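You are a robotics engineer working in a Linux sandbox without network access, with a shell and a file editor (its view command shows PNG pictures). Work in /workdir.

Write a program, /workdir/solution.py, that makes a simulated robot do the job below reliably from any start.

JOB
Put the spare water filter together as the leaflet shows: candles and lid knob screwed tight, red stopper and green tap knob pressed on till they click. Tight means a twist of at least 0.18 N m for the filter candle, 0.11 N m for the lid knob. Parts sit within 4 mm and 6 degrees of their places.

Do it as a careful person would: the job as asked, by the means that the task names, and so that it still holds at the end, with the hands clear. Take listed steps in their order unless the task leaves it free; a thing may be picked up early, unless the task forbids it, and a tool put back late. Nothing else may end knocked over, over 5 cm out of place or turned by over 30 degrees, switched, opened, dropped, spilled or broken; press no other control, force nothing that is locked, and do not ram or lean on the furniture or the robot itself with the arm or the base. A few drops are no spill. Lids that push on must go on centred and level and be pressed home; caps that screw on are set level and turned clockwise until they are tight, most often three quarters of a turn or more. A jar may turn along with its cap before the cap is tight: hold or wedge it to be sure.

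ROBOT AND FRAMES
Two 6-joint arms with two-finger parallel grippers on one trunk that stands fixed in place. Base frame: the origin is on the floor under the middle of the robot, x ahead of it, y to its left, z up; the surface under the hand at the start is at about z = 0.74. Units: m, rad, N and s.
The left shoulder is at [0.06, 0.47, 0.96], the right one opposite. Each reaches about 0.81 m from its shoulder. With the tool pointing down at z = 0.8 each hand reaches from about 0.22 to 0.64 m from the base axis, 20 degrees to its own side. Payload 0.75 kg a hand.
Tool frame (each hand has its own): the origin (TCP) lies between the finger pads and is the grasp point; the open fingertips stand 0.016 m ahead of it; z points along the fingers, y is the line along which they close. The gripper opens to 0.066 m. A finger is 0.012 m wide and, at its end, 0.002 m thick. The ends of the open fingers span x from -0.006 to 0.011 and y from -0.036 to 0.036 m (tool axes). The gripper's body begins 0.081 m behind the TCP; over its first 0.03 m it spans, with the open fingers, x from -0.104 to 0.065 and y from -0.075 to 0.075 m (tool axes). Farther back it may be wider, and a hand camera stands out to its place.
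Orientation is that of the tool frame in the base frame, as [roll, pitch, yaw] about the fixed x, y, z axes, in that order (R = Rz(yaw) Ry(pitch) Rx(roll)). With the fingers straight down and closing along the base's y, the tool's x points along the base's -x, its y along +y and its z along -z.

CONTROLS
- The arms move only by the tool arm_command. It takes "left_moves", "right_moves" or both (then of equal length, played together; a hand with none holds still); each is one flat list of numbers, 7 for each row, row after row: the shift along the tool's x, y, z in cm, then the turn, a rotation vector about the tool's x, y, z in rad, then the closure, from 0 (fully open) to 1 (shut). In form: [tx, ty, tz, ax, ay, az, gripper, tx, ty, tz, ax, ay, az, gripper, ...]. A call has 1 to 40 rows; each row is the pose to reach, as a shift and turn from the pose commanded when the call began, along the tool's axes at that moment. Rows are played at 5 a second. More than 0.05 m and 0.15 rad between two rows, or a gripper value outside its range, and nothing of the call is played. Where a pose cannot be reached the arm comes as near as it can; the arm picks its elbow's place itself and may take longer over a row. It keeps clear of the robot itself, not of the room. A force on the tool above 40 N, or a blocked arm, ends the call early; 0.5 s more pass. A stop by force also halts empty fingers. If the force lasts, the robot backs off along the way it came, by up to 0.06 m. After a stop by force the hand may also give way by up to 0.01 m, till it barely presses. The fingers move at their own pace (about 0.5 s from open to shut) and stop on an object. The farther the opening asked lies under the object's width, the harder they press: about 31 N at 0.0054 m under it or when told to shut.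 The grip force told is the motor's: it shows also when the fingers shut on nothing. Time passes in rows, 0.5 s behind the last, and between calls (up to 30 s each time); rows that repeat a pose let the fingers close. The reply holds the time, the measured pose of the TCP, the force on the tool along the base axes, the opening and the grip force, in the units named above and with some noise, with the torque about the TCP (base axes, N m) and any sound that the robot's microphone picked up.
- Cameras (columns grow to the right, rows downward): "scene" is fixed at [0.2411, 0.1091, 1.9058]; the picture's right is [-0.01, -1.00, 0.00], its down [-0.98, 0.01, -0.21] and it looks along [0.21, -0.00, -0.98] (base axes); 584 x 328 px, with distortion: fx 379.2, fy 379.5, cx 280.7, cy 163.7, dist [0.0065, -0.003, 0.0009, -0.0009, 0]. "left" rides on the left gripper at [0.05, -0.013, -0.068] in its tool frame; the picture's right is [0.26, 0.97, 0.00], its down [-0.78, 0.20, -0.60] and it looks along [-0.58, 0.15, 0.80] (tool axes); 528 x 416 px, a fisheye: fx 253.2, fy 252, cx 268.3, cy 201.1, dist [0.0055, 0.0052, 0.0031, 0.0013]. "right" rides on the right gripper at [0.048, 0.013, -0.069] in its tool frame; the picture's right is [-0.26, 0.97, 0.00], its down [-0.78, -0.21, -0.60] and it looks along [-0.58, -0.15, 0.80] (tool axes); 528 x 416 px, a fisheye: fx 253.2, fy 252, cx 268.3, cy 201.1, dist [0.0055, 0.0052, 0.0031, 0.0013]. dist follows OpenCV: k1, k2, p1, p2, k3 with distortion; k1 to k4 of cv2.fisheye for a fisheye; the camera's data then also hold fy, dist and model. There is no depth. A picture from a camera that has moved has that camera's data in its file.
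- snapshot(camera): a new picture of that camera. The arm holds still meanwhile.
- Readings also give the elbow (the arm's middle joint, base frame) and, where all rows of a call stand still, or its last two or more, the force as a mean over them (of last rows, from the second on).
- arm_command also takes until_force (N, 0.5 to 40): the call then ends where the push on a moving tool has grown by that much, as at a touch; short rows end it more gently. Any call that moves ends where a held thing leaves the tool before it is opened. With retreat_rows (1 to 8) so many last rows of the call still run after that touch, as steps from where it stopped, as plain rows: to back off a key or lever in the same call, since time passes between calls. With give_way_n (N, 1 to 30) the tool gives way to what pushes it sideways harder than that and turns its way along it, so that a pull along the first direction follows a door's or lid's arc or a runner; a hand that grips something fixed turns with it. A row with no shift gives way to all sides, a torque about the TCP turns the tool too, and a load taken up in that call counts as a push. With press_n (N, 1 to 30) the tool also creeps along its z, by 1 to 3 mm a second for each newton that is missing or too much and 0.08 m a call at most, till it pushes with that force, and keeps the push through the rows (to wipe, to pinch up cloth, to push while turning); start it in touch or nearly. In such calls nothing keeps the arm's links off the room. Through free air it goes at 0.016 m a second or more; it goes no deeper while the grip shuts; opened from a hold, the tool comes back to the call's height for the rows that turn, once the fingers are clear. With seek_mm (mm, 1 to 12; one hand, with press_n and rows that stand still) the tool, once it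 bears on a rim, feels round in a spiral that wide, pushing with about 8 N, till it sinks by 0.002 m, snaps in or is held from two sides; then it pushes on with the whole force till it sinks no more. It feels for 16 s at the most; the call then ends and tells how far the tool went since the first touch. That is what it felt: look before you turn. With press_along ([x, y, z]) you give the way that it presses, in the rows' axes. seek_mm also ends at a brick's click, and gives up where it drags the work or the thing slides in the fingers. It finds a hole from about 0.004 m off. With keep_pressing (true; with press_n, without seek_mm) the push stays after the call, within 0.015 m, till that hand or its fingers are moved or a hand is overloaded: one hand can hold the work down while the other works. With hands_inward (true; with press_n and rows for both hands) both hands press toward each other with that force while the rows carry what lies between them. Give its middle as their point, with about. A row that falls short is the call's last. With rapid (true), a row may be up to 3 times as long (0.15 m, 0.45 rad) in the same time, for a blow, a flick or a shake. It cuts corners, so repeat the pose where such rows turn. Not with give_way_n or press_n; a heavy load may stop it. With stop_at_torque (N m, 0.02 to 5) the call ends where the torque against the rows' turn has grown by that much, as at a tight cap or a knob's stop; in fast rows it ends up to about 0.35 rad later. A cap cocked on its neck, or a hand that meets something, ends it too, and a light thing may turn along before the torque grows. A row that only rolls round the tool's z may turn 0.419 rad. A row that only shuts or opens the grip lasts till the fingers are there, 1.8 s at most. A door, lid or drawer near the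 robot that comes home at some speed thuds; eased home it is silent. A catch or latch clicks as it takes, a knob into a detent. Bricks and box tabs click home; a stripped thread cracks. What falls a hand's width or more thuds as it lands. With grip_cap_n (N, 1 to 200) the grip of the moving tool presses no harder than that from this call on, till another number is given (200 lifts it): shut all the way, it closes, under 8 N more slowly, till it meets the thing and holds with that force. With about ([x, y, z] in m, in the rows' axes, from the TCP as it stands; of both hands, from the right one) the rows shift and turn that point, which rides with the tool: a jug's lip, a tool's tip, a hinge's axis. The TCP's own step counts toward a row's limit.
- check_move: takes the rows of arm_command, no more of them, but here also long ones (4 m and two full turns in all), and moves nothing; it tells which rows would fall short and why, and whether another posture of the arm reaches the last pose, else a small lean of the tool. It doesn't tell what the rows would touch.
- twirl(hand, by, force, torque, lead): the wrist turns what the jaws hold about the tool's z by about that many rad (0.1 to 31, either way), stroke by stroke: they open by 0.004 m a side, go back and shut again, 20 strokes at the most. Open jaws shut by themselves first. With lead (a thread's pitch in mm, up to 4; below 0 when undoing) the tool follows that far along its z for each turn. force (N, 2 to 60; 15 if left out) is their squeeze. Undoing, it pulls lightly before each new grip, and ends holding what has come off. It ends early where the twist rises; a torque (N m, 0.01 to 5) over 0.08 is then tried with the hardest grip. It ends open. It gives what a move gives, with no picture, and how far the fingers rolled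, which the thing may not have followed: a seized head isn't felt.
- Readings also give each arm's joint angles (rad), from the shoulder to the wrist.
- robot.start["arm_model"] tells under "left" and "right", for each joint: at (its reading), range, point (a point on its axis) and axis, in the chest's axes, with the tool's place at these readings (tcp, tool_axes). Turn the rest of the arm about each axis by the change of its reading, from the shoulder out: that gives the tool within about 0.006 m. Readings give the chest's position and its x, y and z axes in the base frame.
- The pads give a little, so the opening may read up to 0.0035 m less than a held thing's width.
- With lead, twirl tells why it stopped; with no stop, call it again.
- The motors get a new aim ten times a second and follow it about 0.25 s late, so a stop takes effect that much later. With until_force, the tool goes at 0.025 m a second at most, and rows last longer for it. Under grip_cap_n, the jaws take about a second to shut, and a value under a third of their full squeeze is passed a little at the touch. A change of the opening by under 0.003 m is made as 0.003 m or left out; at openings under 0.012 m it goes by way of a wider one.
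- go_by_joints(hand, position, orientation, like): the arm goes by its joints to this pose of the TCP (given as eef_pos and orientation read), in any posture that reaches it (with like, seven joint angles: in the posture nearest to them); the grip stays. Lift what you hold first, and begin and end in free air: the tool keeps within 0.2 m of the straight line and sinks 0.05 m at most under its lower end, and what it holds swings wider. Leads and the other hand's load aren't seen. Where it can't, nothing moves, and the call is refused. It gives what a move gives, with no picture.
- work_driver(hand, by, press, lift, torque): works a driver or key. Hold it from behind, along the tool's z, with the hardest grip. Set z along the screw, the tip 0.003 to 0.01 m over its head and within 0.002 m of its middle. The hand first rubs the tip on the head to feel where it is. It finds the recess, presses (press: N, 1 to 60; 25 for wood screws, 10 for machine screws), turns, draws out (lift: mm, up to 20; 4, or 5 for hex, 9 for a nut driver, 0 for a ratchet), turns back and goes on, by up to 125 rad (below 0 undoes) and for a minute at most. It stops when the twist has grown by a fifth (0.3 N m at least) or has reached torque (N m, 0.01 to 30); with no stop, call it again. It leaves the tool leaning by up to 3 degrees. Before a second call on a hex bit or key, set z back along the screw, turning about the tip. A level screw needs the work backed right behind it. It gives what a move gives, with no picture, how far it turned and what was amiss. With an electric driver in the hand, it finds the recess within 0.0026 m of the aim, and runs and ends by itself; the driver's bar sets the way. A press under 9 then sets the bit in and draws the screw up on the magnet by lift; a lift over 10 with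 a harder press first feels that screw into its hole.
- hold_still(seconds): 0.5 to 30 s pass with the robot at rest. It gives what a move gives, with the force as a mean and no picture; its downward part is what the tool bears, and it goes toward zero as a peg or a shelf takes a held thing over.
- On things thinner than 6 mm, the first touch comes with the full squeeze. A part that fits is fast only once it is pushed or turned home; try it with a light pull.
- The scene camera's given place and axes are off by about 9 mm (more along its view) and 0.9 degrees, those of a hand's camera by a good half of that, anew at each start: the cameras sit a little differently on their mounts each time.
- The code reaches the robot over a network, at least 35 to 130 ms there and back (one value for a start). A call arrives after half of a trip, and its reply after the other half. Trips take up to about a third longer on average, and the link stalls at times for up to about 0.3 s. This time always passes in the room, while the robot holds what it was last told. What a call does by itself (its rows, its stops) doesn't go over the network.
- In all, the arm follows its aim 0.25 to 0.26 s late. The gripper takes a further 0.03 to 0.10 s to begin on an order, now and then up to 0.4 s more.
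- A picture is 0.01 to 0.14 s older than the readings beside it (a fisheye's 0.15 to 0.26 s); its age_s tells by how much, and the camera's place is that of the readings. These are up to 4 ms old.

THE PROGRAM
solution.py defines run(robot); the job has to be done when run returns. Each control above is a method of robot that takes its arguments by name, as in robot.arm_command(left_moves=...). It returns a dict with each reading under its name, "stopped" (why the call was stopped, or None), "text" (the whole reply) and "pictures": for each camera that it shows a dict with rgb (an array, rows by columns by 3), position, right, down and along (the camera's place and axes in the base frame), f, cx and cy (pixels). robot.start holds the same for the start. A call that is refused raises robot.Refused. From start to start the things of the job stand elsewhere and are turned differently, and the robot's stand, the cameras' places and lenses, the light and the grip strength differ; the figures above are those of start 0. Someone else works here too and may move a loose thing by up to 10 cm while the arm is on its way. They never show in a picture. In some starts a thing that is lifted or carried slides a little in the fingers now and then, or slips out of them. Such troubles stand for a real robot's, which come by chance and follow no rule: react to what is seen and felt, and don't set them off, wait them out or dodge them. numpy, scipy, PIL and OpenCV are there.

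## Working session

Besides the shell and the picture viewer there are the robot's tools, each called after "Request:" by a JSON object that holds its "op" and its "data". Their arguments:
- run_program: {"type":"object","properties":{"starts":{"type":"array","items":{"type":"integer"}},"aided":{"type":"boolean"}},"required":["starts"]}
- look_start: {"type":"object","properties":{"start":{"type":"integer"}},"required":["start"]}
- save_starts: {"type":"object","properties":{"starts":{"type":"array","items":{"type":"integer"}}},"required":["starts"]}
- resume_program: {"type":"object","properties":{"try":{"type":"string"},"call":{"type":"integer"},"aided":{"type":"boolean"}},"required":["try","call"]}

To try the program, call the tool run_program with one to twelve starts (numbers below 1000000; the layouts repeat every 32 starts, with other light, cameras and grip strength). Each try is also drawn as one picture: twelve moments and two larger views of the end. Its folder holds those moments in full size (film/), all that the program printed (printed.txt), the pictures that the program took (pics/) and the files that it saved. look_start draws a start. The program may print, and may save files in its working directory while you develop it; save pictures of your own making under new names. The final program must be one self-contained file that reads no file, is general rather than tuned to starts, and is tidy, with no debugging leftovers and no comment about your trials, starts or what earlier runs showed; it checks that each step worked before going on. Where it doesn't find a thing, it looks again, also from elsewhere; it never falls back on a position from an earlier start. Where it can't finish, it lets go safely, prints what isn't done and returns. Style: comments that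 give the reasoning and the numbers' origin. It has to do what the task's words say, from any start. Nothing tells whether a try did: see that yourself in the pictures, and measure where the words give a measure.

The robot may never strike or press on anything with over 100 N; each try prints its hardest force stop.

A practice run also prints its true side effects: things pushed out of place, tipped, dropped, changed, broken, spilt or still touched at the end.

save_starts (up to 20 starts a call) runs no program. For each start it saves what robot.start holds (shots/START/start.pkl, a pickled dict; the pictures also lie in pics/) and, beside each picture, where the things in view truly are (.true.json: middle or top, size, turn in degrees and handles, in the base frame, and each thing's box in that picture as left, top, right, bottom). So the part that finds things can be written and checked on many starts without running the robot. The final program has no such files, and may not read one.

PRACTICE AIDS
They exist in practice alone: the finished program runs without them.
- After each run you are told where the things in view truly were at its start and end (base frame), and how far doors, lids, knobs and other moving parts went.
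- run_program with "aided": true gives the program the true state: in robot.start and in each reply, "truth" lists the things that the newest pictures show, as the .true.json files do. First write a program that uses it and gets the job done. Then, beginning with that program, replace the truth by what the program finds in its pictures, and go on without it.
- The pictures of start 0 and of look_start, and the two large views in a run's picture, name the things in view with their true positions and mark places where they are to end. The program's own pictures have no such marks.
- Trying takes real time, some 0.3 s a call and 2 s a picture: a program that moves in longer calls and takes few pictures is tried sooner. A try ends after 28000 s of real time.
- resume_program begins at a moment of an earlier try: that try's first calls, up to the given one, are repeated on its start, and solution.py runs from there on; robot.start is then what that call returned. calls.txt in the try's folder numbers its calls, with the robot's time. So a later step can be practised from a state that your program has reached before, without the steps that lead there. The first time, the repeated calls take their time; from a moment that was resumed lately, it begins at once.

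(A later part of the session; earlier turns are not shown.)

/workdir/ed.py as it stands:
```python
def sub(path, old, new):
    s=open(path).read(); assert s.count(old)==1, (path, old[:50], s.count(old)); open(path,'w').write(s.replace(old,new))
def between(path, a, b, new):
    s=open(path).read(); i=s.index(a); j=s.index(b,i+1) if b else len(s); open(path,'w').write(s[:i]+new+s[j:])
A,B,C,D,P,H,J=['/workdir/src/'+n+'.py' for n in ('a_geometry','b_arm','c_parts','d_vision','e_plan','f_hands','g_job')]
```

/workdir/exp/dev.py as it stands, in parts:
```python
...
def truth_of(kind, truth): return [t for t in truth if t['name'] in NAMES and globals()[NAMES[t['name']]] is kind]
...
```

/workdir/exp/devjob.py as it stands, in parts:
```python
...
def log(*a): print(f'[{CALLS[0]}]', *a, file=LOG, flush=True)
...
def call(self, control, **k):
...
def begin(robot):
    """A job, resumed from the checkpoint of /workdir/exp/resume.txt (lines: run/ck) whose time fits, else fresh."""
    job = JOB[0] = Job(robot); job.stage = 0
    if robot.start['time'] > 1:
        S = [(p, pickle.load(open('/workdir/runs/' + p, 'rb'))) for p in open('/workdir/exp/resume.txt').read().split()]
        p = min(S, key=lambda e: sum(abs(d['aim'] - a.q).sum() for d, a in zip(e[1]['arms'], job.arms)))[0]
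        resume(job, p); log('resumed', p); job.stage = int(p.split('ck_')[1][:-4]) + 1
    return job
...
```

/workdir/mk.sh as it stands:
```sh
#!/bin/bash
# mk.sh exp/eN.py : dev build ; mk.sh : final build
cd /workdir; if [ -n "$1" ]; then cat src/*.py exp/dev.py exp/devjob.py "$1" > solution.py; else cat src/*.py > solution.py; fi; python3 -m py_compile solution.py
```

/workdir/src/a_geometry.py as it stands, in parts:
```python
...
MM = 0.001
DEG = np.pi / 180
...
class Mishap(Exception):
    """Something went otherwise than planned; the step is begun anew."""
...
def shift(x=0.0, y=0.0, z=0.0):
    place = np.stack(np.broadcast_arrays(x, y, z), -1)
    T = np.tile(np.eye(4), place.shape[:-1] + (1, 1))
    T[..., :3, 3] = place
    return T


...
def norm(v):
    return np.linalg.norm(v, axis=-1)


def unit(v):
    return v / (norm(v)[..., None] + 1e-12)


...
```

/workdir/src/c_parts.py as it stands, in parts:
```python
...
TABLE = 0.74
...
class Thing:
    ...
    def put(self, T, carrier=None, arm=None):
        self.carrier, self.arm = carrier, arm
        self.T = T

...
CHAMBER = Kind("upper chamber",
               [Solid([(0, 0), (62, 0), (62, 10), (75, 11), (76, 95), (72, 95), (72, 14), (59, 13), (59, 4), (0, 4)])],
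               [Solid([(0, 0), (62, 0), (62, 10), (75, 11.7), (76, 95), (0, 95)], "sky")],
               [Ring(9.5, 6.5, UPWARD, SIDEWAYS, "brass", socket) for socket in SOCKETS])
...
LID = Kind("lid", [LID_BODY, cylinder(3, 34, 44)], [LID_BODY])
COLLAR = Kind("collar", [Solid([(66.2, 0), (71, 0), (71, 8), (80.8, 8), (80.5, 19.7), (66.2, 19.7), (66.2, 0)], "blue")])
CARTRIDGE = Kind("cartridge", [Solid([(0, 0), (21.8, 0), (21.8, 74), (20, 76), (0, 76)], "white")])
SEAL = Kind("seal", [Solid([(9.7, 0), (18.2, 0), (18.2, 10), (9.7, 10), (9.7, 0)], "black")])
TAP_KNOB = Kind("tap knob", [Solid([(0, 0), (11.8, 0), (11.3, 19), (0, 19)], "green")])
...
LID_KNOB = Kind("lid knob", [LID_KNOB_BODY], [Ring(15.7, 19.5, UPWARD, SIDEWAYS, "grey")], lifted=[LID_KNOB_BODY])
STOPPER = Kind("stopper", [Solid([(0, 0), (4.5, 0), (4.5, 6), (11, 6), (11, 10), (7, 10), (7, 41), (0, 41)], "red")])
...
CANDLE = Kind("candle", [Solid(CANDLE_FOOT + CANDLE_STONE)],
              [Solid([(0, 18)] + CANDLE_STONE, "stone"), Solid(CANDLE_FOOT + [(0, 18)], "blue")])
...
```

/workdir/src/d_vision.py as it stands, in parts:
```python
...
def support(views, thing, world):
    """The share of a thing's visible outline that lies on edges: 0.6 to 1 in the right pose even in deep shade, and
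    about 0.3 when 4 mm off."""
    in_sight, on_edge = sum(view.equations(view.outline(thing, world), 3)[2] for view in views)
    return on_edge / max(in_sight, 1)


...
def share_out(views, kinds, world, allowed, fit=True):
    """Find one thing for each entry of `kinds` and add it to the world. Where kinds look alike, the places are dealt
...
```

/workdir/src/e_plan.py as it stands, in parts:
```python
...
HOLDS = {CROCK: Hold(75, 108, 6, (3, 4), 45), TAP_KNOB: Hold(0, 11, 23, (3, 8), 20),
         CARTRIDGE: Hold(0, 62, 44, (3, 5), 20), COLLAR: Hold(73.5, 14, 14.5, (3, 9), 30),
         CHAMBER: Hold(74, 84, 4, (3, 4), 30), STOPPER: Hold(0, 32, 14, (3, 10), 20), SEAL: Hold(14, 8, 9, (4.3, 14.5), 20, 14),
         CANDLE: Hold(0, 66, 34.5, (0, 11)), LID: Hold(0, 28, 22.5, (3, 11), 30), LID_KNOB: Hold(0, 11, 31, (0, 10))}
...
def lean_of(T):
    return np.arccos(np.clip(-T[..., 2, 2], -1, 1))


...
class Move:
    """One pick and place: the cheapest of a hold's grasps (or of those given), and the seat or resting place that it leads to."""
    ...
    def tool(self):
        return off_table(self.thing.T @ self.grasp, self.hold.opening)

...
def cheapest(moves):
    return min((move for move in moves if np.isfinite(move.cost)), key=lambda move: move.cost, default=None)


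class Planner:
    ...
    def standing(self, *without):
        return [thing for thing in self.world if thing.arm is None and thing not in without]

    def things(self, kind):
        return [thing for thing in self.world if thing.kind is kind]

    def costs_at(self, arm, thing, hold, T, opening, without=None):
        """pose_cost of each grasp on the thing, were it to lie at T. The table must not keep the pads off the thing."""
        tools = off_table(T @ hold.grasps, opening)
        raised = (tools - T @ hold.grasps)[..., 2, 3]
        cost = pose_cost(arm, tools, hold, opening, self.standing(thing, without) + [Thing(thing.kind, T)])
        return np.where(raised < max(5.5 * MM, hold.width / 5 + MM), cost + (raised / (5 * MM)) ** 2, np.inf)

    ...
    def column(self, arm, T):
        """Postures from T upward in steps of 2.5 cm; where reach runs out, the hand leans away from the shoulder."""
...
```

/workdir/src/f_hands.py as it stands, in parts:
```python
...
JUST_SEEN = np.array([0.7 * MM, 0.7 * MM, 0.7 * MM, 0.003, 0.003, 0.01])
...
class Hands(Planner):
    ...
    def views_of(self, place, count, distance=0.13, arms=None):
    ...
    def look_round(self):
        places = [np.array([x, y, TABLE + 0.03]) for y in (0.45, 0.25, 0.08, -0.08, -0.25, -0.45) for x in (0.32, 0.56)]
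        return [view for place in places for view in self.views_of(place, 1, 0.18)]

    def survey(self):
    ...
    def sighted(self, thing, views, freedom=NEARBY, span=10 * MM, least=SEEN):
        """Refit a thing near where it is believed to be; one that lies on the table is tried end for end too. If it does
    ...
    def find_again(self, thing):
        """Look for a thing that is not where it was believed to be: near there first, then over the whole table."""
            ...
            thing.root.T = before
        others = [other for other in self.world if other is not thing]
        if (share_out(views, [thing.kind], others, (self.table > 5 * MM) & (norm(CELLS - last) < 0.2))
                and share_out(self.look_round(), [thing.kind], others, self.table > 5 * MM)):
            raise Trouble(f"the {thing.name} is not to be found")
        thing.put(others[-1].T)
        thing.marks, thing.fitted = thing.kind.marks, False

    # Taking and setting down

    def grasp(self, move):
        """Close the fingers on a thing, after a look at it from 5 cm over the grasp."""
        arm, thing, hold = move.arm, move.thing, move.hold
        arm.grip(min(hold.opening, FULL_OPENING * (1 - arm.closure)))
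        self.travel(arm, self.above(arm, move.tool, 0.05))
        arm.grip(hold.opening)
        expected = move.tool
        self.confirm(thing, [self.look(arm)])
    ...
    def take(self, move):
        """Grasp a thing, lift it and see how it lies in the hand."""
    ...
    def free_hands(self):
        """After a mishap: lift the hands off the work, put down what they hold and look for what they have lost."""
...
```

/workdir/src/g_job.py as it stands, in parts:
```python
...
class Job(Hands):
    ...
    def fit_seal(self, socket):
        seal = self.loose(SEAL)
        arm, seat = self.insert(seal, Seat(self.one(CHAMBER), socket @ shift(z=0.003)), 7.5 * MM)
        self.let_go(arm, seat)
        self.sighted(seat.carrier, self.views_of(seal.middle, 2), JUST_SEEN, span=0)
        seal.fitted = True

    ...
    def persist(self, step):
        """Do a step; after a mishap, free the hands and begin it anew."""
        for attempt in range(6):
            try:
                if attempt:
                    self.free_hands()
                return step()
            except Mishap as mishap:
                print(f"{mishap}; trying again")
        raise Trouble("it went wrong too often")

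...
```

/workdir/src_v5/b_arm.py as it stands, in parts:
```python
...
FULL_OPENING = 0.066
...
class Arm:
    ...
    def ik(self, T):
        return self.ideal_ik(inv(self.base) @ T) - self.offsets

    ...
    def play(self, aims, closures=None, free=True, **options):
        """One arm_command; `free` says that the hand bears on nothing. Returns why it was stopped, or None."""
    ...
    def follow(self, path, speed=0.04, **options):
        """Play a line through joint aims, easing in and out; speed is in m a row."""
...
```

```bash
cd /workdir && cat > /tmp/e.py <<'E'
from ed import *
between(J,"        self.sighted(seat.carrier, self.views_of(seal.middle, 2), JUST_SEEN, span=0)\n","        seal.fitted = True",'''        views = self.views_of(seal.middle, 2)
        self.sighted(seat.carrier, views, JUST_SEEN, span=0)
        # Black shows badly in the chamber's shade, so the edges decide; a bare socket's rim gives a third of them.
        self.sighted(seal, views, JUST_SEEN, span=0, least=-1)
        if support(views, seal, self.world) < 0.55:
            self.find_again(seal)
            raise Mishap("the seal does not lie round its socket")
''')
sub(H,'''    # Taking and setting down
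''','''    def take_stock(self):
        """Find all small loose things anew, in case one was taken for another or has been moved unseen."""
        loose = [thing for thing in self.standing() if thing.kind.reach < 0.07 and thing.carrier is None]
        world = [thing for thing in self.world if thing not in loose]
        if not share_out(self.look_round(), [thing.kind for thing in loose], world, self.table > 5 * MM):
            self.world = world

    # Taking and setting down
''')
sub(J,'''                    self.free_hands()
                return step()''','''                    self.free_hands()
                if attempt == 3:
                    self.take_stock()
                return step()''')
sub(J,"for attempt in range(6):","for attempt in range(8):")
E
PYTHONPATH=. python3 /tmp/e.py && cat > exp/drop.py <<'E'
def run(robot):
    job = begin(robot); job.survey(); rng = np.random.default_rng(int(abs(robot.start['left_eef_pos'][0]) * 1e4))
    for kind, k in ((TAP_KNOB, 0), (LID_KNOB, 0), (CARTRIDGE, 0), (SEAL, 0), (SEAL, 1), (COLLAR, 0), (LID, 0), (CANDLE, 0), (STOPPER, 0), (CHAMBER, 0)):
        try:
            thing = job.things(kind)[k]; hold = HOLDS[kind]
            move = cheapest(Move(thing, arm, hold, job.costs_at(arm, thing, hold, thing.T, hold.opening), None) for arm in job.arms)
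            if move is None: continue
            arm = move.arm; job.take(move); h = rng.choice([0.05, 0.1, 0.2])
            col = job.column(arm, arm.tool)[:int(h / 0.025) + 1]; arm.follow(col[1:])
            d = np.array([0.36, -0.07, 0]) - arm.tool[:3, 3] * [1, 1, 0]; d = unit(d)
            T = arm.tool; aims = arm.ik(shift(*np.outer(d, [0.005, 0.015, 0.035, 0.05, 0.06, 0.06])) @ T); c = arm.closure; o = 1 - hold.opening / FULL_OPENING
            if not np.isfinite(aims).all(): aims = np.array([arm.aim] * 6)
            p0 = (arm.tool @ thing.T)[:3, 3]
            arm.play(aims, [c, o, o, o, o, o]); arm.held = None; thing.put(shift(*p0[:2], TABLE) @ kind.rests[0])
            job.link.call('hold_still', seconds=8); s = job.link.call('snapshot', camera='scene')
            ts = truth_of(kind, s.get('truth', [])); others = [t.middle for t in job.things(kind) if t is not thing]
            ts = [t for t in ts if all(norm(o - t['centre']) > 0.015 for o in others)]
            log('DROP', kind.name, f'h {p0[2] - TABLE:.2f} lean {lean_of(T) / DEG:.0f}', [(np.round(np.array(t['centre']) - [p0[0], p0[1], TABLE], 3), t['tilt']) for t in ts], job.link.sounds[-2:]); job.link.sounds.clear()
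            if ts and ts[0]['centre'][2] > 0.7:
                c = np.array(ts[0]['centre']); thing.T = shift(*(c - thing.middle)[:2]) @ thing.T
                if ts[0]['tilt'] > 8 and kind not in (CANDLE, STOPPER):
                    job.views_of(c, 3, 0.15); log('VIEWS', kind.name, ts[0])
        except (Mishap, Trouble) as m:
            log('SKIP', kind.name, m)
            try: job.free_hands()
            except (Mishap, Trouble): pass
E
./mk.sh exp/drop.py
```

```text
(no output)
```

Request:
{"op": "run_program", "data": {"starts": [105,106,107,109,110,112,114,116], "aided": true}}

```text
start 105: the program ran to its end; ended at 463 s after 302 calls; force stops 0; side effects: none; picture: runs/030_start105/film.png
truly, at the start (base frame, m): filter crock middle [0.393, 0.017, 0.8], turned -88.0 degrees; mineral cartridge middle [0.437, 0.426, 0.778], turned -131.0 degrees; filter collar middle [0.536, 0.223, 0.75], turned -70.0 degrees; upper chamber middle [0.685, -0.215, 0.787], turned 52.0 degrees; filter lid middle [0.315, 0.193, 0.762], turned -90.0 degrees; candle seal middle [0.522, -0.154, 0.745], turned 100.0 degrees; candle seal middle [0.549, -0.356, 0.745], turned 178.0 degrees; tap knob middle [0.392, -0.48, 0.75], turned -77.0 degrees; blanking stopper middle [0.227, -0.394, 0.749], turned 154.0 degrees; lid knob middle [0.282, 0.355, 0.751], turned -82.0 degrees; filter candle middle [0.311, -0.163, 0.757], turned 28.0 degrees; filter candle middle [0.444, -0.404, 0.758], turned -82.0 degrees; candle holder middle [0.384, -0.316, 0.748], turned -91.0 degrees
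truly, at the end (base frame, m): filter crock middle [0.393, 0.017, 0.8], turned -88.0 degrees; mineral cartridge middle [0.367, 0.426, 0.762], turned -91.0 degrees; filter collar middle [0.532, 0.23, 0.75], turned -68.0 degrees; upper chamber middle [0.701, -0.198, 0.787], turned 52.0 degrees; filter lid middle [0.314, 0.195, 0.762], turned -89.0 degrees; candle seal middle [0.518, -0.156, 0.745], turned 100.0 degrees; candle seal middle [0.541, -0.353, 0.745], turned 155.0 degrees; tap knob middle [0.327, -0.454, 0.75], turned -77.0 degrees; blanking stopper middle [0.227, -0.394, 0.749], turned 154.0 degrees; lid knob middle [0.273, 0.352, 0.751], turned -71.0 degrees; filter candle middle [0.311, -0.162, 0.757], turned 29.0 degrees; filter candle middle [0.444, -0.404, 0.758], turned -82.0 degrees; candle holder middle [0.384, -0.316, 0.748], turned -91.0 degrees; mug middle [0.77, -0.42, 0.787], turned 110.0 degrees; water filter leaflet middle [0.778, 0.156, 0.873], turned -89.0 degrees; lemon middle [0.74, -0.54, 0.768], turned -90.0 degrees

start 106: the program ran to its end; ended at 481 s after 286 calls; force stops 0; side effects: none; picture: runs/030_start106/film.png
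truly, at the start (base frame, m): filter crock middle [0.475, -0.046, 0.8], turned 83.0 degrees; mineral cartridge middle [0.306, 0.323, 0.778], turned -94.0 degrees; filter collar middle [0.578, 0.162, 0.75], turned -77.0 degrees; upper chamber middle [0.703, -0.259, 0.787], turned 8.0 degrees; filter lid middle [0.351, 0.18, 0.762], turned -99.0 degrees; candle seal middle [0.492, -0.212, 0.745], turned 67.0 degrees; candle seal middle [0.685, -0.449, 0.745], turned 30.0 degrees; tap knob middle [0.452, -0.439, 0.75], turned 138.0 degrees; blanking stopper middle [0.313, -0.371, 0.749], turned -173.0 degrees; lid knob middle [0.426, 0.383, 0.751], turned 176.0 degrees; filter candle middle [0.542, -0.316, 0.757], turned -127.0 degrees; filter candle middle [0.45, -0.258, 0.757], turned -156.0 degrees; candle holder middle [0.343, -0.408, 0.748], turned -116.0 degrees
truly, at the end (base frame, m): filter crock middle [0.475, -0.046, 0.8], turned 83.0 degrees; mineral cartridge middle [0.319, 0.311, 0.778], turned -91.0 degrees; filter collar middle [0.568, 0.166, 0.75], turned -80.0 degrees; upper chamber middle [0.705, -0.262, 0.787], turned 6.0 degrees; filter lid middle [0.348, 0.186, 0.762], turned -99.0 degrees; candle seal middle [0.487, -0.215, 0.745], turned 75.0 degrees; candle seal middle [0.682, -0.451, 0.745], turned 48.0 degrees; tap knob middle [0.436, -0.435, 0.75], turned 137.0 degrees; blanking stopper middle [0.313, -0.371, 0.749], turned -173.0 degrees; lid knob middle [0.429, 0.371, 0.751], turned 172.0 degrees; filter candle middle [0.542, -0.316, 0.757], turned -127.0 degrees; filter candle middle [0.371, -0.277, 0.757], turned 30.0 degrees; candle holder middle [0.343, -0.408, 0.748], turned -116.0 degrees; mug middle [0.82, -0.47, 0.787],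 turned 110.0 degrees; lemon middle [0.79, -0.59, 0.768], turned -90.0 degrees

start 107: the program ran to its end; ended at 460 s after 281 calls; force stops 0; side effects: wf lid was dropped, not set down; wf collar was dropped, not set down; wf stones was dropped, not set down; picture: runs/030_start107/film.png
truly, at the start (base frame, m): filter crock middle [0.463, -0.167, 0.8], turned -84.0 degrees; mineral cartridge middle [0.515, 0.255, 0.778], turned 105.0 degrees; filter collar middle [0.579, 0.088, 0.75], turned -112.0 degrees; upper chamber middle [0.54, -0.35, 0.787], turned -90.0 degrees; filter lid middle [0.363, 0.056, 0.762], turned 87.0 degrees; candle seal middle [0.648, -0.522, 0.745], turned -132.0 degrees; candle seal middle [0.72, -0.307, 0.745], turned 110.0 degrees; tap knob middle [0.295, -0.553, 0.75], turned 90.0 degrees; blanking stopper middle [0.441, -0.451, 0.749], turned 127.0 degrees; lid knob middle [0.42, 0.179, 0.751], turned 97.0 degrees; filter candle middle [0.377, -0.298, 0.757], turned 106.0 degrees; filter candle middle [0.522, -0.547, 0.757], turned 171.0 degrees
truly, at the end (base frame, m): filter crock middle [0.463, -0.167, 0.8], turned -84.0 degrees; mineral cartridge middle [0.472, 0.276, 0.762], turned 69.0 degrees; filter collar middle [0.558, 0.097, 0.75], turned -112.0 degrees; upper chamber middle [0.523, -0.353, 0.787], turned -89.0 degrees; filter lid middle [0.362, 0.06, 0.762], turned 86.0 degrees; candle seal middle [0.72, -0.307, 0.745], turned 110.0 degrees; tap knob middle [0.292, -0.548, 0.75], turned 88.0 degrees; blanking stopper middle [0.441, -0.451, 0.749], turned 127.0 degrees; lid knob middle [0.413, 0.18, 0.751], turned 97.0 degrees; filter candle middle [0.377, -0.298, 0.757], turned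 106.0 degrees; filter candle middle [0.513, -0.545, 0.757], turned 171.0 degrees; candle holder middle [0.37, -0.485, 0.748], turned -90.0 degrees; mug middle [0.82, -0.57, 0.787], turned 110.0 degrees; lemon middle [0.79, -0.69, 0.768], turned -90.0 degrees

start 109: the program ran to its end; ended at 469 s after 300 calls; force stops 0; side effects: none; picture: runs/030_start109/film.png
truly, at the start (base frame, m): filter crock middle [0.518, -0.043, 0.8], turned -96.0 degrees; mineral cartridge middle [0.471, 0.314, 0.778], turned -141.0 degrees; filter collar middle [0.544, 0.169, 0.75], turned 85.0 degrees; upper chamber middle [0.629, -0.271, 0.787], turned 6.0 degrees; filter lid middle [0.347, 0.154, 0.762], turned -88.0 degrees; candle seal middle [0.536, -0.402, 0.745], turned 77.0 degrees; candle seal middle [0.76, -0.345, 0.745], turned -103.0 degrees; tap knob middle [0.298, -0.533, 0.75], turned -171.0 degrees; blanking stopper middle [0.471, -0.304, 0.749], turned -146.0 degrees; lid knob middle [0.542, 0.387, 0.751], turned -19.0 degrees; filter candle middle [0.437, -0.186, 0.757], turned 93.0 degrees; filter candle middle [0.452, -0.366, 0.757], turned 106.0 degrees; candle holder middle [0.37, -0.385, 0.748], turned -90.0 degrees
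truly, at the end (base frame, m): filter crock middle [0.518, -0.043, 0.8], turned -96.0 degrees; mineral cartridge middle [0.325, 0.364, 0.762], turned -110.0 degrees; filter collar middle [0.532, 0.173, 0.75], turned 78.0 degrees; upper chamber middle [0.636, -0.268, 0.787], turned -1.0 degrees; filter lid middle [0.345, 0.151, 0.762], turned -88.0 degrees; candle seal middle [0.529, -0.403, 0.745], turned 76.0 degrees; candle seal middle [0.76, -0.345, 0.745], turned -103.0 degrees; tap knob middle [0.284, -0.542, 0.75], turned -173.0 degrees; blanking stopper middle [0.469, -0.304, 0.749], turned -144.0 degrees; lid knob middle [0.536, 0.383, 0.751], turned -1.0 degrees; filter candle middle [0.437, -0.186, 0.757], turned 93.0 degrees; filter candle middle [0.459, -0.36, 0.757], turned 104.0 degrees; candle holder middle [0.37, -0.385, 0.748], turned -90.0 degrees

start 110: the program ran to its end; ended at 522 s after 319 calls; force stops 0; side effects: wf stones was dropped, not set down; wf chamber was dropped, not set down; wf candle1 was dropped, not set down; picture: runs/030_start110/film.png
truly, at the start (base frame, m): filter crock middle [0.435, -0.055, 0.8], turned -77.0 degrees; mineral cartridge middle [0.438, 0.303, 0.778], turned 16.0 degrees; filter collar middle [0.541, 0.178, 0.75], turned -89.0 degrees; upper chamber middle [0.7, -0.227, 0.787], turned -160.0 degrees; filter lid middle [0.334, 0.163, 0.762], turned -90.0 degrees; candle seal middle [0.499, -0.227, 0.745], turned 41.0 degrees; candle seal middle [0.555, -0.437, 0.745], turned -138.0 degrees; tap knob middle [0.277, -0.234, 0.75], turned 121.0 degrees; blanking stopper middle [0.337, -0.269, 0.749], turned -143.0 degrees; lid knob middle [0.423, 0.388, 0.751], turned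 -21.0 degrees; filter candle middle [0.421, -0.502, 0.757], turned 166.0 degrees; filter candle middle [0.536, -0.341, 0.757], turned -11.0 degrees; candle holder middle [0.37, -0.385, 0.748], turned -90.0 degrees
truly, at the end (base frame, m): filter crock middle [0.435, -0.055, 0.8], turned -77.0 degrees; mineral cartridge middle [0.445, 0.297, 0.778], turned 14.0 degrees; filter collar middle [0.533, 0.18, 0.75], turned -89.0 degrees; upper chamber middle [0.817, -0.094, 0.816], turned 104.0 degrees; filter lid middle [0.332, 0.166, 0.762], turned -90.0 degrees; candle seal middle [0.493, -0.227, 0.745], turned 43.0 degrees; blanking stopper middle [0.334, -0.268, 0.749], turned -151.0 degrees; lid knob middle [0.374, 0.451, 0.751], turned -14.0 degrees; filter candle middle [0.421, -0.502, 0.757], turned 166.0 degrees; filter candle middle [0.534, -0.341, 0.757], turned -10.0 degrees; water filter leaflet middle [0.805, 0.157, 0.873], turned -94.0 degrees; mug middle [0.82, -0.47, 0.787], turned 110.0 degrees

start 112: the program ran to its end; ended at 475 s after 303 calls; force stops 0; side effects: none; picture: runs/030_start112/film.png
truly, at the start (base frame, m): filter crock middle [0.413, -0.026, 0.8], turned -88.0 degrees; mineral cartridge middle [0.298, 0.354, 0.778], turned 117.0 degrees; filter collar middle [0.531, 0.282, 0.75], turned -3.0 degrees; upper chamber middle [0.548, -0.21, 0.787], turned -83.0 degrees; filter lid middle [0.326, 0.198, 0.762], turned -3.0 degrees; candle seal middle [0.261, -0.181, 0.745], turned -83.0 degrees; candle seal middle [0.398, -0.313, 0.745], turned 172.0 degrees; tap knob middle [0.337, -0.188, 0.75], turned 100.0 degrees; blanking stopper middle [0.428, -0.304, 0.749], turned 14.0 degrees; lid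 knob middle [0.369, 0.365, 0.751], turned 53.0 degrees; filter candle middle [0.665, -0.373, 0.757], turned 40.0 degrees; filter candle middle [0.474, -0.4, 0.757], turned 9.0 degrees; candle holder middle [0.32, -0.335, 0.748], turned -90.0 degrees
truly, at the end (base frame, m): filter crock middle [0.413, -0.026, 0.8], turned -88.0 degrees; mineral cartridge middle [0.229, 0.368, 0.762], turned 74.0 degrees; filter collar middle [0.5, 0.328, 0.75], turned -3.0 degrees; upper chamber middle [0.508, -0.228, 0.787], turned -81.0 degrees; filter lid middle [0.322, 0.201, 0.762], turned -4.0 degrees; candle seal middle [0.257, -0.18, 0.745], turned -70.0 degrees; candle seal middle [0.396, -0.314, 0.745], turned 161.0 degrees; tap knob middle [0.345, -0.176, 0.752], turned 26.0 degrees; blanking stopper middle [0.428, -0.304, 0.749], turned 14.0 degrees; lid knob middle [0.36, 0.364, 0.751], turned 54.0 degrees; filter candle middle [0.665, -0.373, 0.757], turned 40.0 degrees; filter candle middle [0.476, -0.403, 0.757], turned 8.0 degrees; candle holder middle [0.32, -0.335, 0.748], turned -90.0 degrees; mug middle [0.77, -0.42, 0.787], turned 110.0 degrees; lemon middle [0.74, -0.54, 0.768], turned -90.0 degrees; water filter leaflet middle [0.765, 0.114, 0.873], turned -82.0 degrees

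start 114: the program ran to its end; ended at 418 s after 263 calls; force stops 0; side effects: wf collar was dropped, not set down; wf lid was dropped, not set down; wf stones was dropped, not set down; picture: runs/030_start114/film.png
truly, at the start (base frame, m): filter crock middle [0.504, 0.036, 0.8], turned -90.0 degrees; mineral cartridge middle [0.307, 0.409, 0.778], turned -40.0 degrees; filter collar middle [0.596, 0.244, 0.75], turned 174.0 degrees; upper chamber middle [0.496, -0.194, 0.787], turned -92.0 degrees; filter lid middle [0.376, 0.24, 0.762], turned -88.0 degrees; candle seal middle [0.684, -0.308, 0.745], turned 152.0 degrees; candle seal middle [0.644, -0.37, 0.745], turned -100.0 degrees; tap knob middle [0.338, 0.126, 0.75], turned -94.0 degrees; blanking stopper middle [0.649, -0.226, 0.749], turned 80.0 degrees; lid knob middle [0.533, 0.37, 0.751], turned -159.0 degrees; filter candle middle [0.315, -0.009, 0.757], turned -13.0 degrees; filter candle middle [0.687, -0.083, 0.757], turned 64.0 degrees; candle holder middle [0.37, -0.285, 0.748], turned -90.0 degrees
truly, at the end (base frame, m): filter crock middle [0.504, 0.036, 0.8], turned -90.0 degrees; filter collar middle [0.582, 0.247, 0.75], turned 174.0 degrees; upper chamber middle [0.498, -0.206, 0.787], turned -85.0 degrees; filter lid middle [0.371, 0.24, 0.762], turned -89.0 degrees; candle seal middle [0.648, -0.318, 0.745], turned 59.0 degrees; tap knob middle [0.333, 0.146, 0.75], turned -91.0 degrees; blanking stopper middle [0.649, -0.226, 0.749], turned 80.0 degrees; lid knob middle [0.521, 0.368, 0.751], turned -153.0 degrees; filter candle middle [0.315, -0.009, 0.757], turned -13.0 degrees; filter candle middle [0.687, -0.083, 0.757], turned 64.0 degrees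; candle holder middle [0.37, -0.285, 0.748], turned -90.0 degrees; mug middle [0.82, -0.37, 0.787], turned 110.0 degrees

start 116: the program ran to its end; ended at 509 s after 327 calls; force stops 0; side effects: wf collar was dropped, not set down; wf candle1 was dropped, not set down; wf chamber was dropped, not set down; picture: runs/030_start116/film.png
truly, at the start (base frame, m): filter crock middle [0.55, 0.045, 0.8], turned -60.0 degrees; mineral cartridge middle [0.341, 0.225, 0.778], turned -159.0 degrees; filter collar middle [0.576, 0.299, 0.75], turned 69.0 degrees; upper chamber middle [0.499, -0.201, 0.787], turned -177.0 degrees; filter lid middle [0.37, 0.433, 0.762], turned 91.0 degrees; candle seal middle [0.325, -0.512, 0.745], turned 34.0 degrees; candle seal middle [0.69, -0.308, 0.745], turned -168.0 degrees; tap knob middle [0.289, 0.012, 0.75], turned 134.0 degrees; blanking stopper middle [0.584, -0.367, 0.749], turned -2.0 degrees; lid knob middle [0.485, 0.447, 0.751], turned -93.0 degrees; filter candle middle [0.72, -0.179, 0.757], turned -81.0 degrees; filter candle middle [0.312, -0.167, 0.757], turned 87.0 degrees; candle holder middle [0.37, -0.335, 0.748], turned -90.0 degrees
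truly, at the end (base frame, m): filter crock middle [0.55, 0.045, 0.8], turned -60.0 degrees; mineral cartridge middle [0.288, 0.223, 0.762], turned -89.0 degrees; filter collar middle [0.562, 0.301, 0.75], turned 64.0 degrees; upper chamber middle [0.501, -0.195, 0.787], turned -172.0 degrees; filter lid middle [0.362, 0.431, 0.762], turned 91.0 degrees; candle seal middle [0.349, -0.498, 0.745], turned 179.0 degrees; candle seal middle [0.635, -0.373, 0.745], turned -175.0 degrees; tap knob middle [0.275, 0.03, 0.75], turned 137.0 degrees; blanking stopper middle [0.58, -0.364, 0.749], turned -3.0 degrees; lid knob middle [0.472, 0.447, 0.751], turned -92.0 degrees; filter candle middle [0.327, -0.152, 0.757], turned 87.0 degrees; candle holder middle [0.37, -0.335, 0.748], turned -90.0 degrees
```

```bash
cd /workdir && cat mk.sh && wc -l src/*.py && grep "DROP\|VIEWS\|SKIP" runs/030_start*/log.txt | cut -c1-220
```

```text
#!/bin/bash
# mk.sh exp/eN.py : dev build ; mk.sh : final build
cd /workdir; if [ -n "$1" ]; then cat src/*.py exp/dev.py exp/devjob.py "$1" > solution.py; else cat src/*.py > solution.py; fi; python3 -m py_compile solution.py
    95 src/a_geometry.py
   262 src/b_arm.py
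   261 src/c_parts.py
   459 src/d_vision.py
   482 src/e_plan.py
   435 src/f_hands.py
   244 src/g_job.py
  2238 total
runs/030_start105/log.txt:[81] SKIP tap knob the tap knob was not where it had been
runs/030_start105/log.txt:[103] DROP lid knob h 0.08 lean 7 [(array([-0.002, -0.01 ,  0.011]), 0)] []
runs/030_start105/log.txt:[127] DROP cartridge h 0.07 lean 1 [(array([-0.058, -0.005,  0.022]), 90)] []
runs/030_start105/log.txt:[139] VIEWS cartridge {'name': 'mineral cartridge', 'centre': [0.367, 0.426, 0.762], 'size': [0.044, 0.044, 0.076], 'yaw': -91.0, 'tilt': 90, 'foot_top_z': [0.731, 0.793]}
runs/030_start105/log.txt:[172] DROP seal h 0.22 lean 1 [(array([-0.006,  0.002,  0.005]), 0)] ['thud, thud']
runs/030_start105/log.txt:[194] DROP seal h 0.12 lean 1 [(array([-0.   , -0.004,  0.005]), 0)] ['thud']
runs/030_start105/log.txt:[220] DROP collar h 0.07 lean 2 [(array([ 0.004, -0.003,  0.01 ]), 0)] []
runs/030_start105/log.txt:[244] DROP lid h 0.22 lean 2 [(array([ 0.006, -0.006,  0.022]), 0)] ['thud']
runs/030_start105/log.txt:[264] DROP candle h 0.14 lean 4 [(array([-0.011,  0.04 ,  0.017]), 92)] ['thud']
runs/030_start105/log.txt:[302] DROP upper chamber h 0.13 lean 13 [(array([0.011, 0.008, 0.047]), 0)] ['thud']
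runs/030_start106/log.txt:[84] DROP tap knob h 0.22 lean 1 [(array([-0.011,  0.   ,  0.01 ]), 0)] ['thud']
runs/030_start106/log.txt:[109] DROP lid knob h 0.22 lean 2 [(array([ 0.012, -0.016,  0.011]), 0)] ['thud']
runs/030_start106/log.txt:[130] DROP cartridge h 0.22 lean 1 [(array([ 0.022, -0.019,  0.038]), 0)] ['thud']
runs/030_start106/log.txt:[152] DROP seal h 0.07 lean 9 [(array([ 0.002, -0.007,  0.005]), 0)] []
runs/030_start106/log.txt:[177] DROP seal h 0.07 lean 2 [(array([ 0.003, -0.003,  0.005]), 0)] []
runs/030_start106/log.txt:[222] DROP collar h 0.22 lean 7 [(array([-0.003, -0.005,  0.01 ]), 0)] ['thud']
runs/030_start106/log.txt:[243] DROP lid h 0.07 lean 2 [(array([ 0.006, -0.006,  0.022]), 0)] []
runs/030_start106/log.txt:[264] DROP candle h 0.09 lean 3 [(array([-0.06 , -0.059,  0.017]), 92)] []
runs/030_start106/log.txt:[286] DROP upper chamber h 0.11 lean 21 [(array([ 0.003, -0.003,  0.047]), 0)] ['thud']
runs/030_start107/log.txt:[87] DROP tap knob h 0.13 lean 6 [(array([0.003, 0.006, 0.01 ]), 0)] ['thud']
runs/030_start107/log.txt:[111] DROP lid knob h 0.12 lean 2 [(array([ 0.001, -0.002,  0.011]), 0)] ['thud']
runs/030_start107/log.txt:[129] DROP cartridge h 0.22 lean 1 [(array([-0.034,  0.019,  0.022]), 90)] ['thud']
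runs/030_start107/log.txt:[142] VIEWS cartridge {'name': 'mineral cartridge', 'centre': [0.472, 0.276, 0.762], 'size': [0.044, 0.044, 0.076], 'yaw': 69.0, 'tilt': 90, 'foot_top_z': [0.731, 0.793]}
runs/030_start107/log.txt:[168] DROP seal h 0.22 lean 10 [(array([-0.026, -0.01 ,  0.005]), 180)] ['thud']
runs/030_start107/log.txt:[182] VIEWS seal {'name': 'candle seal', 'centre': [0.619, -0.532, 0.745], 'size': [0.036, 0.036, 0.01], 'yaw': -1.0, 'tilt': 180, 'foot_top_z': [0.74, 0.75]}
runs/030_start107/log.txt:[211] DROP collar h 0.22 lean 3 [(array([-0.009,  0.006,  0.01 ]), 0)] ['thud']
runs/030_start107/log.txt:[228] DROP lid h 0.22 lean 1 [(array([0.004, 0.002, 0.022]), 0)] ['thud']
runs/030_start107/log.txt:[257] DROP candle h 0.09 lean 3 [(array([-0.01 , -0.037,  0.017]), 92)] []
runs/030_start107/log.txt:[281] DROP upper chamber h 0.07 lean 2 [(array([-0.003, -0.002,  0.047]), 0)] []
runs/030_start109/log.txt:[87] DROP tap knob h 0.22 lean 11 [(array([-0.007, -0.006,  0.01 ]), 0)] ['thud']
runs/030_start109/log.txt:[108] DROP lid knob h 0.12 lean 1 [(array([-0.003, -0.002,  0.011]), 0)] ['thud']
runs/030_start109/log.txt:[128] DROP cartridge h 0.12 lean 2 [(array([-0.139,  0.05 ,  0.022]), 90)] ['thud']
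runs/030_start109/log.txt:[140] VIEWS cartridge {'name': 'mineral cartridge', 'centre': [0.325, 0.364, 0.762], 'size': [0.044, 0.044, 0.076], 'yaw': -110.0, 'tilt': 90, 'foot_top_z': [0.731, 0.793]}
runs/030_start109/log.txt:[166] DROP seal h 0.07 lean 1 [(array([0.002, 0.006, 0.005]), 0)] []
runs/030_start109/log.txt:[202] DROP collar h 0.11 lean 2 [(array([-0.002,  0.002,  0.01 ]), 0)] ['thud']
runs/030_start109/log.txt:[228] DROP lid h 0.07 lean 2 [(array([ 0.002, -0.005,  0.022]), 0)] []
runs/030_start109/log.txt:[255] DROP candle h 0.09 lean 0 [(array([-0.028,  0.004,  0.017]), 92)] []
runs/030_start109/log.txt:[279] DROP stopper h 0.23 lean 7 [(array([ 0.006, -0.014,  0.009]), 98)] ['thud']
runs/030_start109/log.txt:[300] DROP upper chamber h 0.22 lean 13 [(array([0.   , 0.007, 0.047]), 0)] ['thud']
runs/030_start110/log.txt:[82] DROP tap knob h 0.22 lean 1 [(array([-0.186,  0.083, -0.684]), 0)] ['thud, thud']
runs/030_start110/log.txt:[100] SKIP lid knob the lid knob was not where it had been
runs/030_start110/log.txt:[122] DROP cartridge h 0.12 lean 1 [(array([ 0.011, -0.009,  0.038]), 0)] ['thud']
runs/030_start110/log.txt:[155] DROP seal h 0.22 lean 1 [(array([-0.006,  0.005,  0.005]), 0)] ['thud']
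runs/030_start110/log.txt:[176] DROP seal h 0.22 lean 1 [(array([-0.003,  0.002,  0.005]), 0)] ['thud']
runs/030_start110/log.txt:[207] DROP collar h 0.12 lean 2 [(array([-0.003, -0.001,  0.01 ]), 0)] ['thud']
runs/030_start110/log.txt:[227] DROP lid h 0.12 lean 2 [(array([-0.001, -0.001,  0.022]), 0)] ['thud']
runs/030_start110/log.txt:[255] DROP candle h 0.14 lean 3 [(array([0.01 , 0.042, 0.017]), 92)] ['thud']
runs/030_start110/log.txt:[279] DROP stopper h 0.09 lean 7 [(array([ 0.002, -0.017,  0.009]), 98)] []
runs/030_start110/log.txt:[302] DROP upper chamber h 0.23 lean 32 [(array([0.097, 0.135, 0.076]), 90)] ['thud']
runs/030_start110/log.txt:[319] VIEWS upper chamber {'name': 'upper chamber', 'centre': [0.817, -0.094, 0.816], 'size': [0.152, 0.152, 0.095], 'yaw': 104.0, 'tilt': 90, 'foot_top_z': [0.722, 0.91]}
runs/030_start112/log.txt:[89] DROP tap knob h 0.12 lean 1 [(array([0.013, 0.013, 0.012]), 90)] ['thud']
runs/030_start112/log.txt:[101] VIEWS tap knob {'name': 'tap knob', 'centre': [0.345, -0.176, 0.752], 'size': [0.024, 0.024, 0.02], 'yaw': 26.0, 'tilt': 90, 'foot_top_z': [0.735, 0.769]}
runs/030_start112/log.txt:[125] DROP lid knob h 0.07 lean 7 [(array([ 0.001, -0.006,  0.011]), 0)] []
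runs/030_start112/log.txt:[144] DROP cartridge h 0.22 lean 2 [(array([-0.056,  0.007,  0.022]), 90)] ['thud']
runs/030_start112/log.txt:[155] VIEWS cartridge {'name': 'mineral cartridge', 'centre': [0.229, 0.368, 0.762], 'size': [0.044, 0.044, 0.076], 'yaw': 74.0, 'tilt': 90, 'foot_top_z': [0.731, 0.793]}
runs/030_start112/log.txt:[176] DROP seal h 0.08 lean 2 [(array([0.001, 0.004, 0.005]), 0)] []
runs/030_start112/log.txt:[197] DROP seal h 0.22 lean 1 [(array([ 0.003, -0.001,  0.005]), 0)] ['thud']
runs/030_start112/log.txt:[223] SKIP collar the collar was not where it had been
runs/030_start112/log.txt:[249] DROP lid h 0.07 lean 1 [(array([ 0.007, -0.007,  0.022]), 0)] []
runs/030_start112/log.txt:[280] DROP candle h 0.14 lean 2 [(array([0.002, 0.038, 0.017]), 92)] ['thud']
runs/030_start112/log.txt:[303] DROP upper chamber h 0.11 lean 3 [(array([-0.028, -0.015,  0.047]), 0)] ['thud']
runs/030_start114/log.txt:[84] DROP tap knob h 0.22 lean 2 [(array([-0.004,  0.016,  0.01 ]), 0)] ['thud']
runs/030_start114/log.txt:[106] DROP lid knob h 0.12 lean 2 [(array([-0.008, -0.002,  0.011]), 0)] ['thud']
runs/030_start114/log.txt:[128] DROP cartridge h 0.08 lean 0 [(array([-0.218, -0.206, -0.673]), 89)] ['thud']
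runs/030_start114/log.txt:[150] DROP seal h 0.12 lean 5 [(array([-0.008,  0.027,  0.005]), 180)] ['thud']
runs/030_start114/log.txt:[163] VIEWS seal {'name': 'candle seal', 'centre': [0.629, -0.348, 0.745], 'size': [0.036, 0.036, 0.01], 'yaw': 141.0, 'tilt': 180, 'foot_top_z': [0.74, 0.75]}
runs/030_start114/log.txt:[197] DROP seal h 0.22 lean 26 [] ['thud']
runs/030_start114/log.txt:[221] DROP collar h 0.22 lean 5 [] ['thud']
runs/030_start114/log.txt:[240] DROP lid h 0.22 lean 1 [] ['thud']
runs/030_start114/log.txt:[263] DROP upper chamber h 0.11 lean 3 [(array([ 0.014, -0.002,  0.047]), 0)] []
runs/030_start116/log.txt:[95] DROP tap knob h 0.22 lean 2 [(array([-0.013,  0.008,  0.01 ]), 0)] ['thud']
runs/030_start116/log.txt:[120] DROP lid knob h 0.07 lean 2 [(array([-0.006, -0.006,  0.011]), 0)] []
runs/030_start116/log.txt:[145] DROP cartridge h 0.07 lean 2 [(array([-0.048, -0.012,  0.022]), 90)] []
runs/030_start116/log.txt:[159] VIEWS cartridge {'name': 'mineral cartridge', 'centre': [0.288, 0.223, 0.762], 'size': [0.044, 0.044, 0.076], 'yaw': -89.0, 'tilt': 90, 'foot_top_z': [0.736, 0.788]}
runs/030_start116/log.txt:[179] DROP seal h 0.13 lean 6 [(array([0.026, 0.012, 0.005]), 180)] ['thud']
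runs/030_start116/log.txt:[195] VIEWS seal {'name': 'candle seal', 'centre': [0.349, -0.498, 0.745], 'size': [0.036, 0.036, 0.01], 'yaw': 179.0, 'tilt': 180, 'foot_top_z': [0.74, 0.75]}
runs/030_start116/log.txt:[212] SKIP seal the fingers did not close on the seal
runs/030_start116/log.txt:[242] DROP collar h 0.22 lean 2 [(array([-0.002, -0.004,  0.01 ]), 0)] ['thud']
runs/030_start116/log.txt:[261] DROP lid h 0.12 lean 1 [(array([-0.001, -0.007,  0.022]), 0)] ['thud']
runs/030_start116/log.txt:[281] DROP candle h 0.14 lean 2 [(array([-0.024,  0.024,  0.017]), 92)] ['thud']
runs/030_start116/log.txt:[309] DROP stopper h 0.23 lean 8 [(array([-0.001,  0.022,  0.009]), 98)] ['thud']
runs/030_start116/log.txt:[327] DROP upper chamber h 0.22 lean 1 [(array([0.004, 0.004, 0.047]), 0)] ['thud']
```

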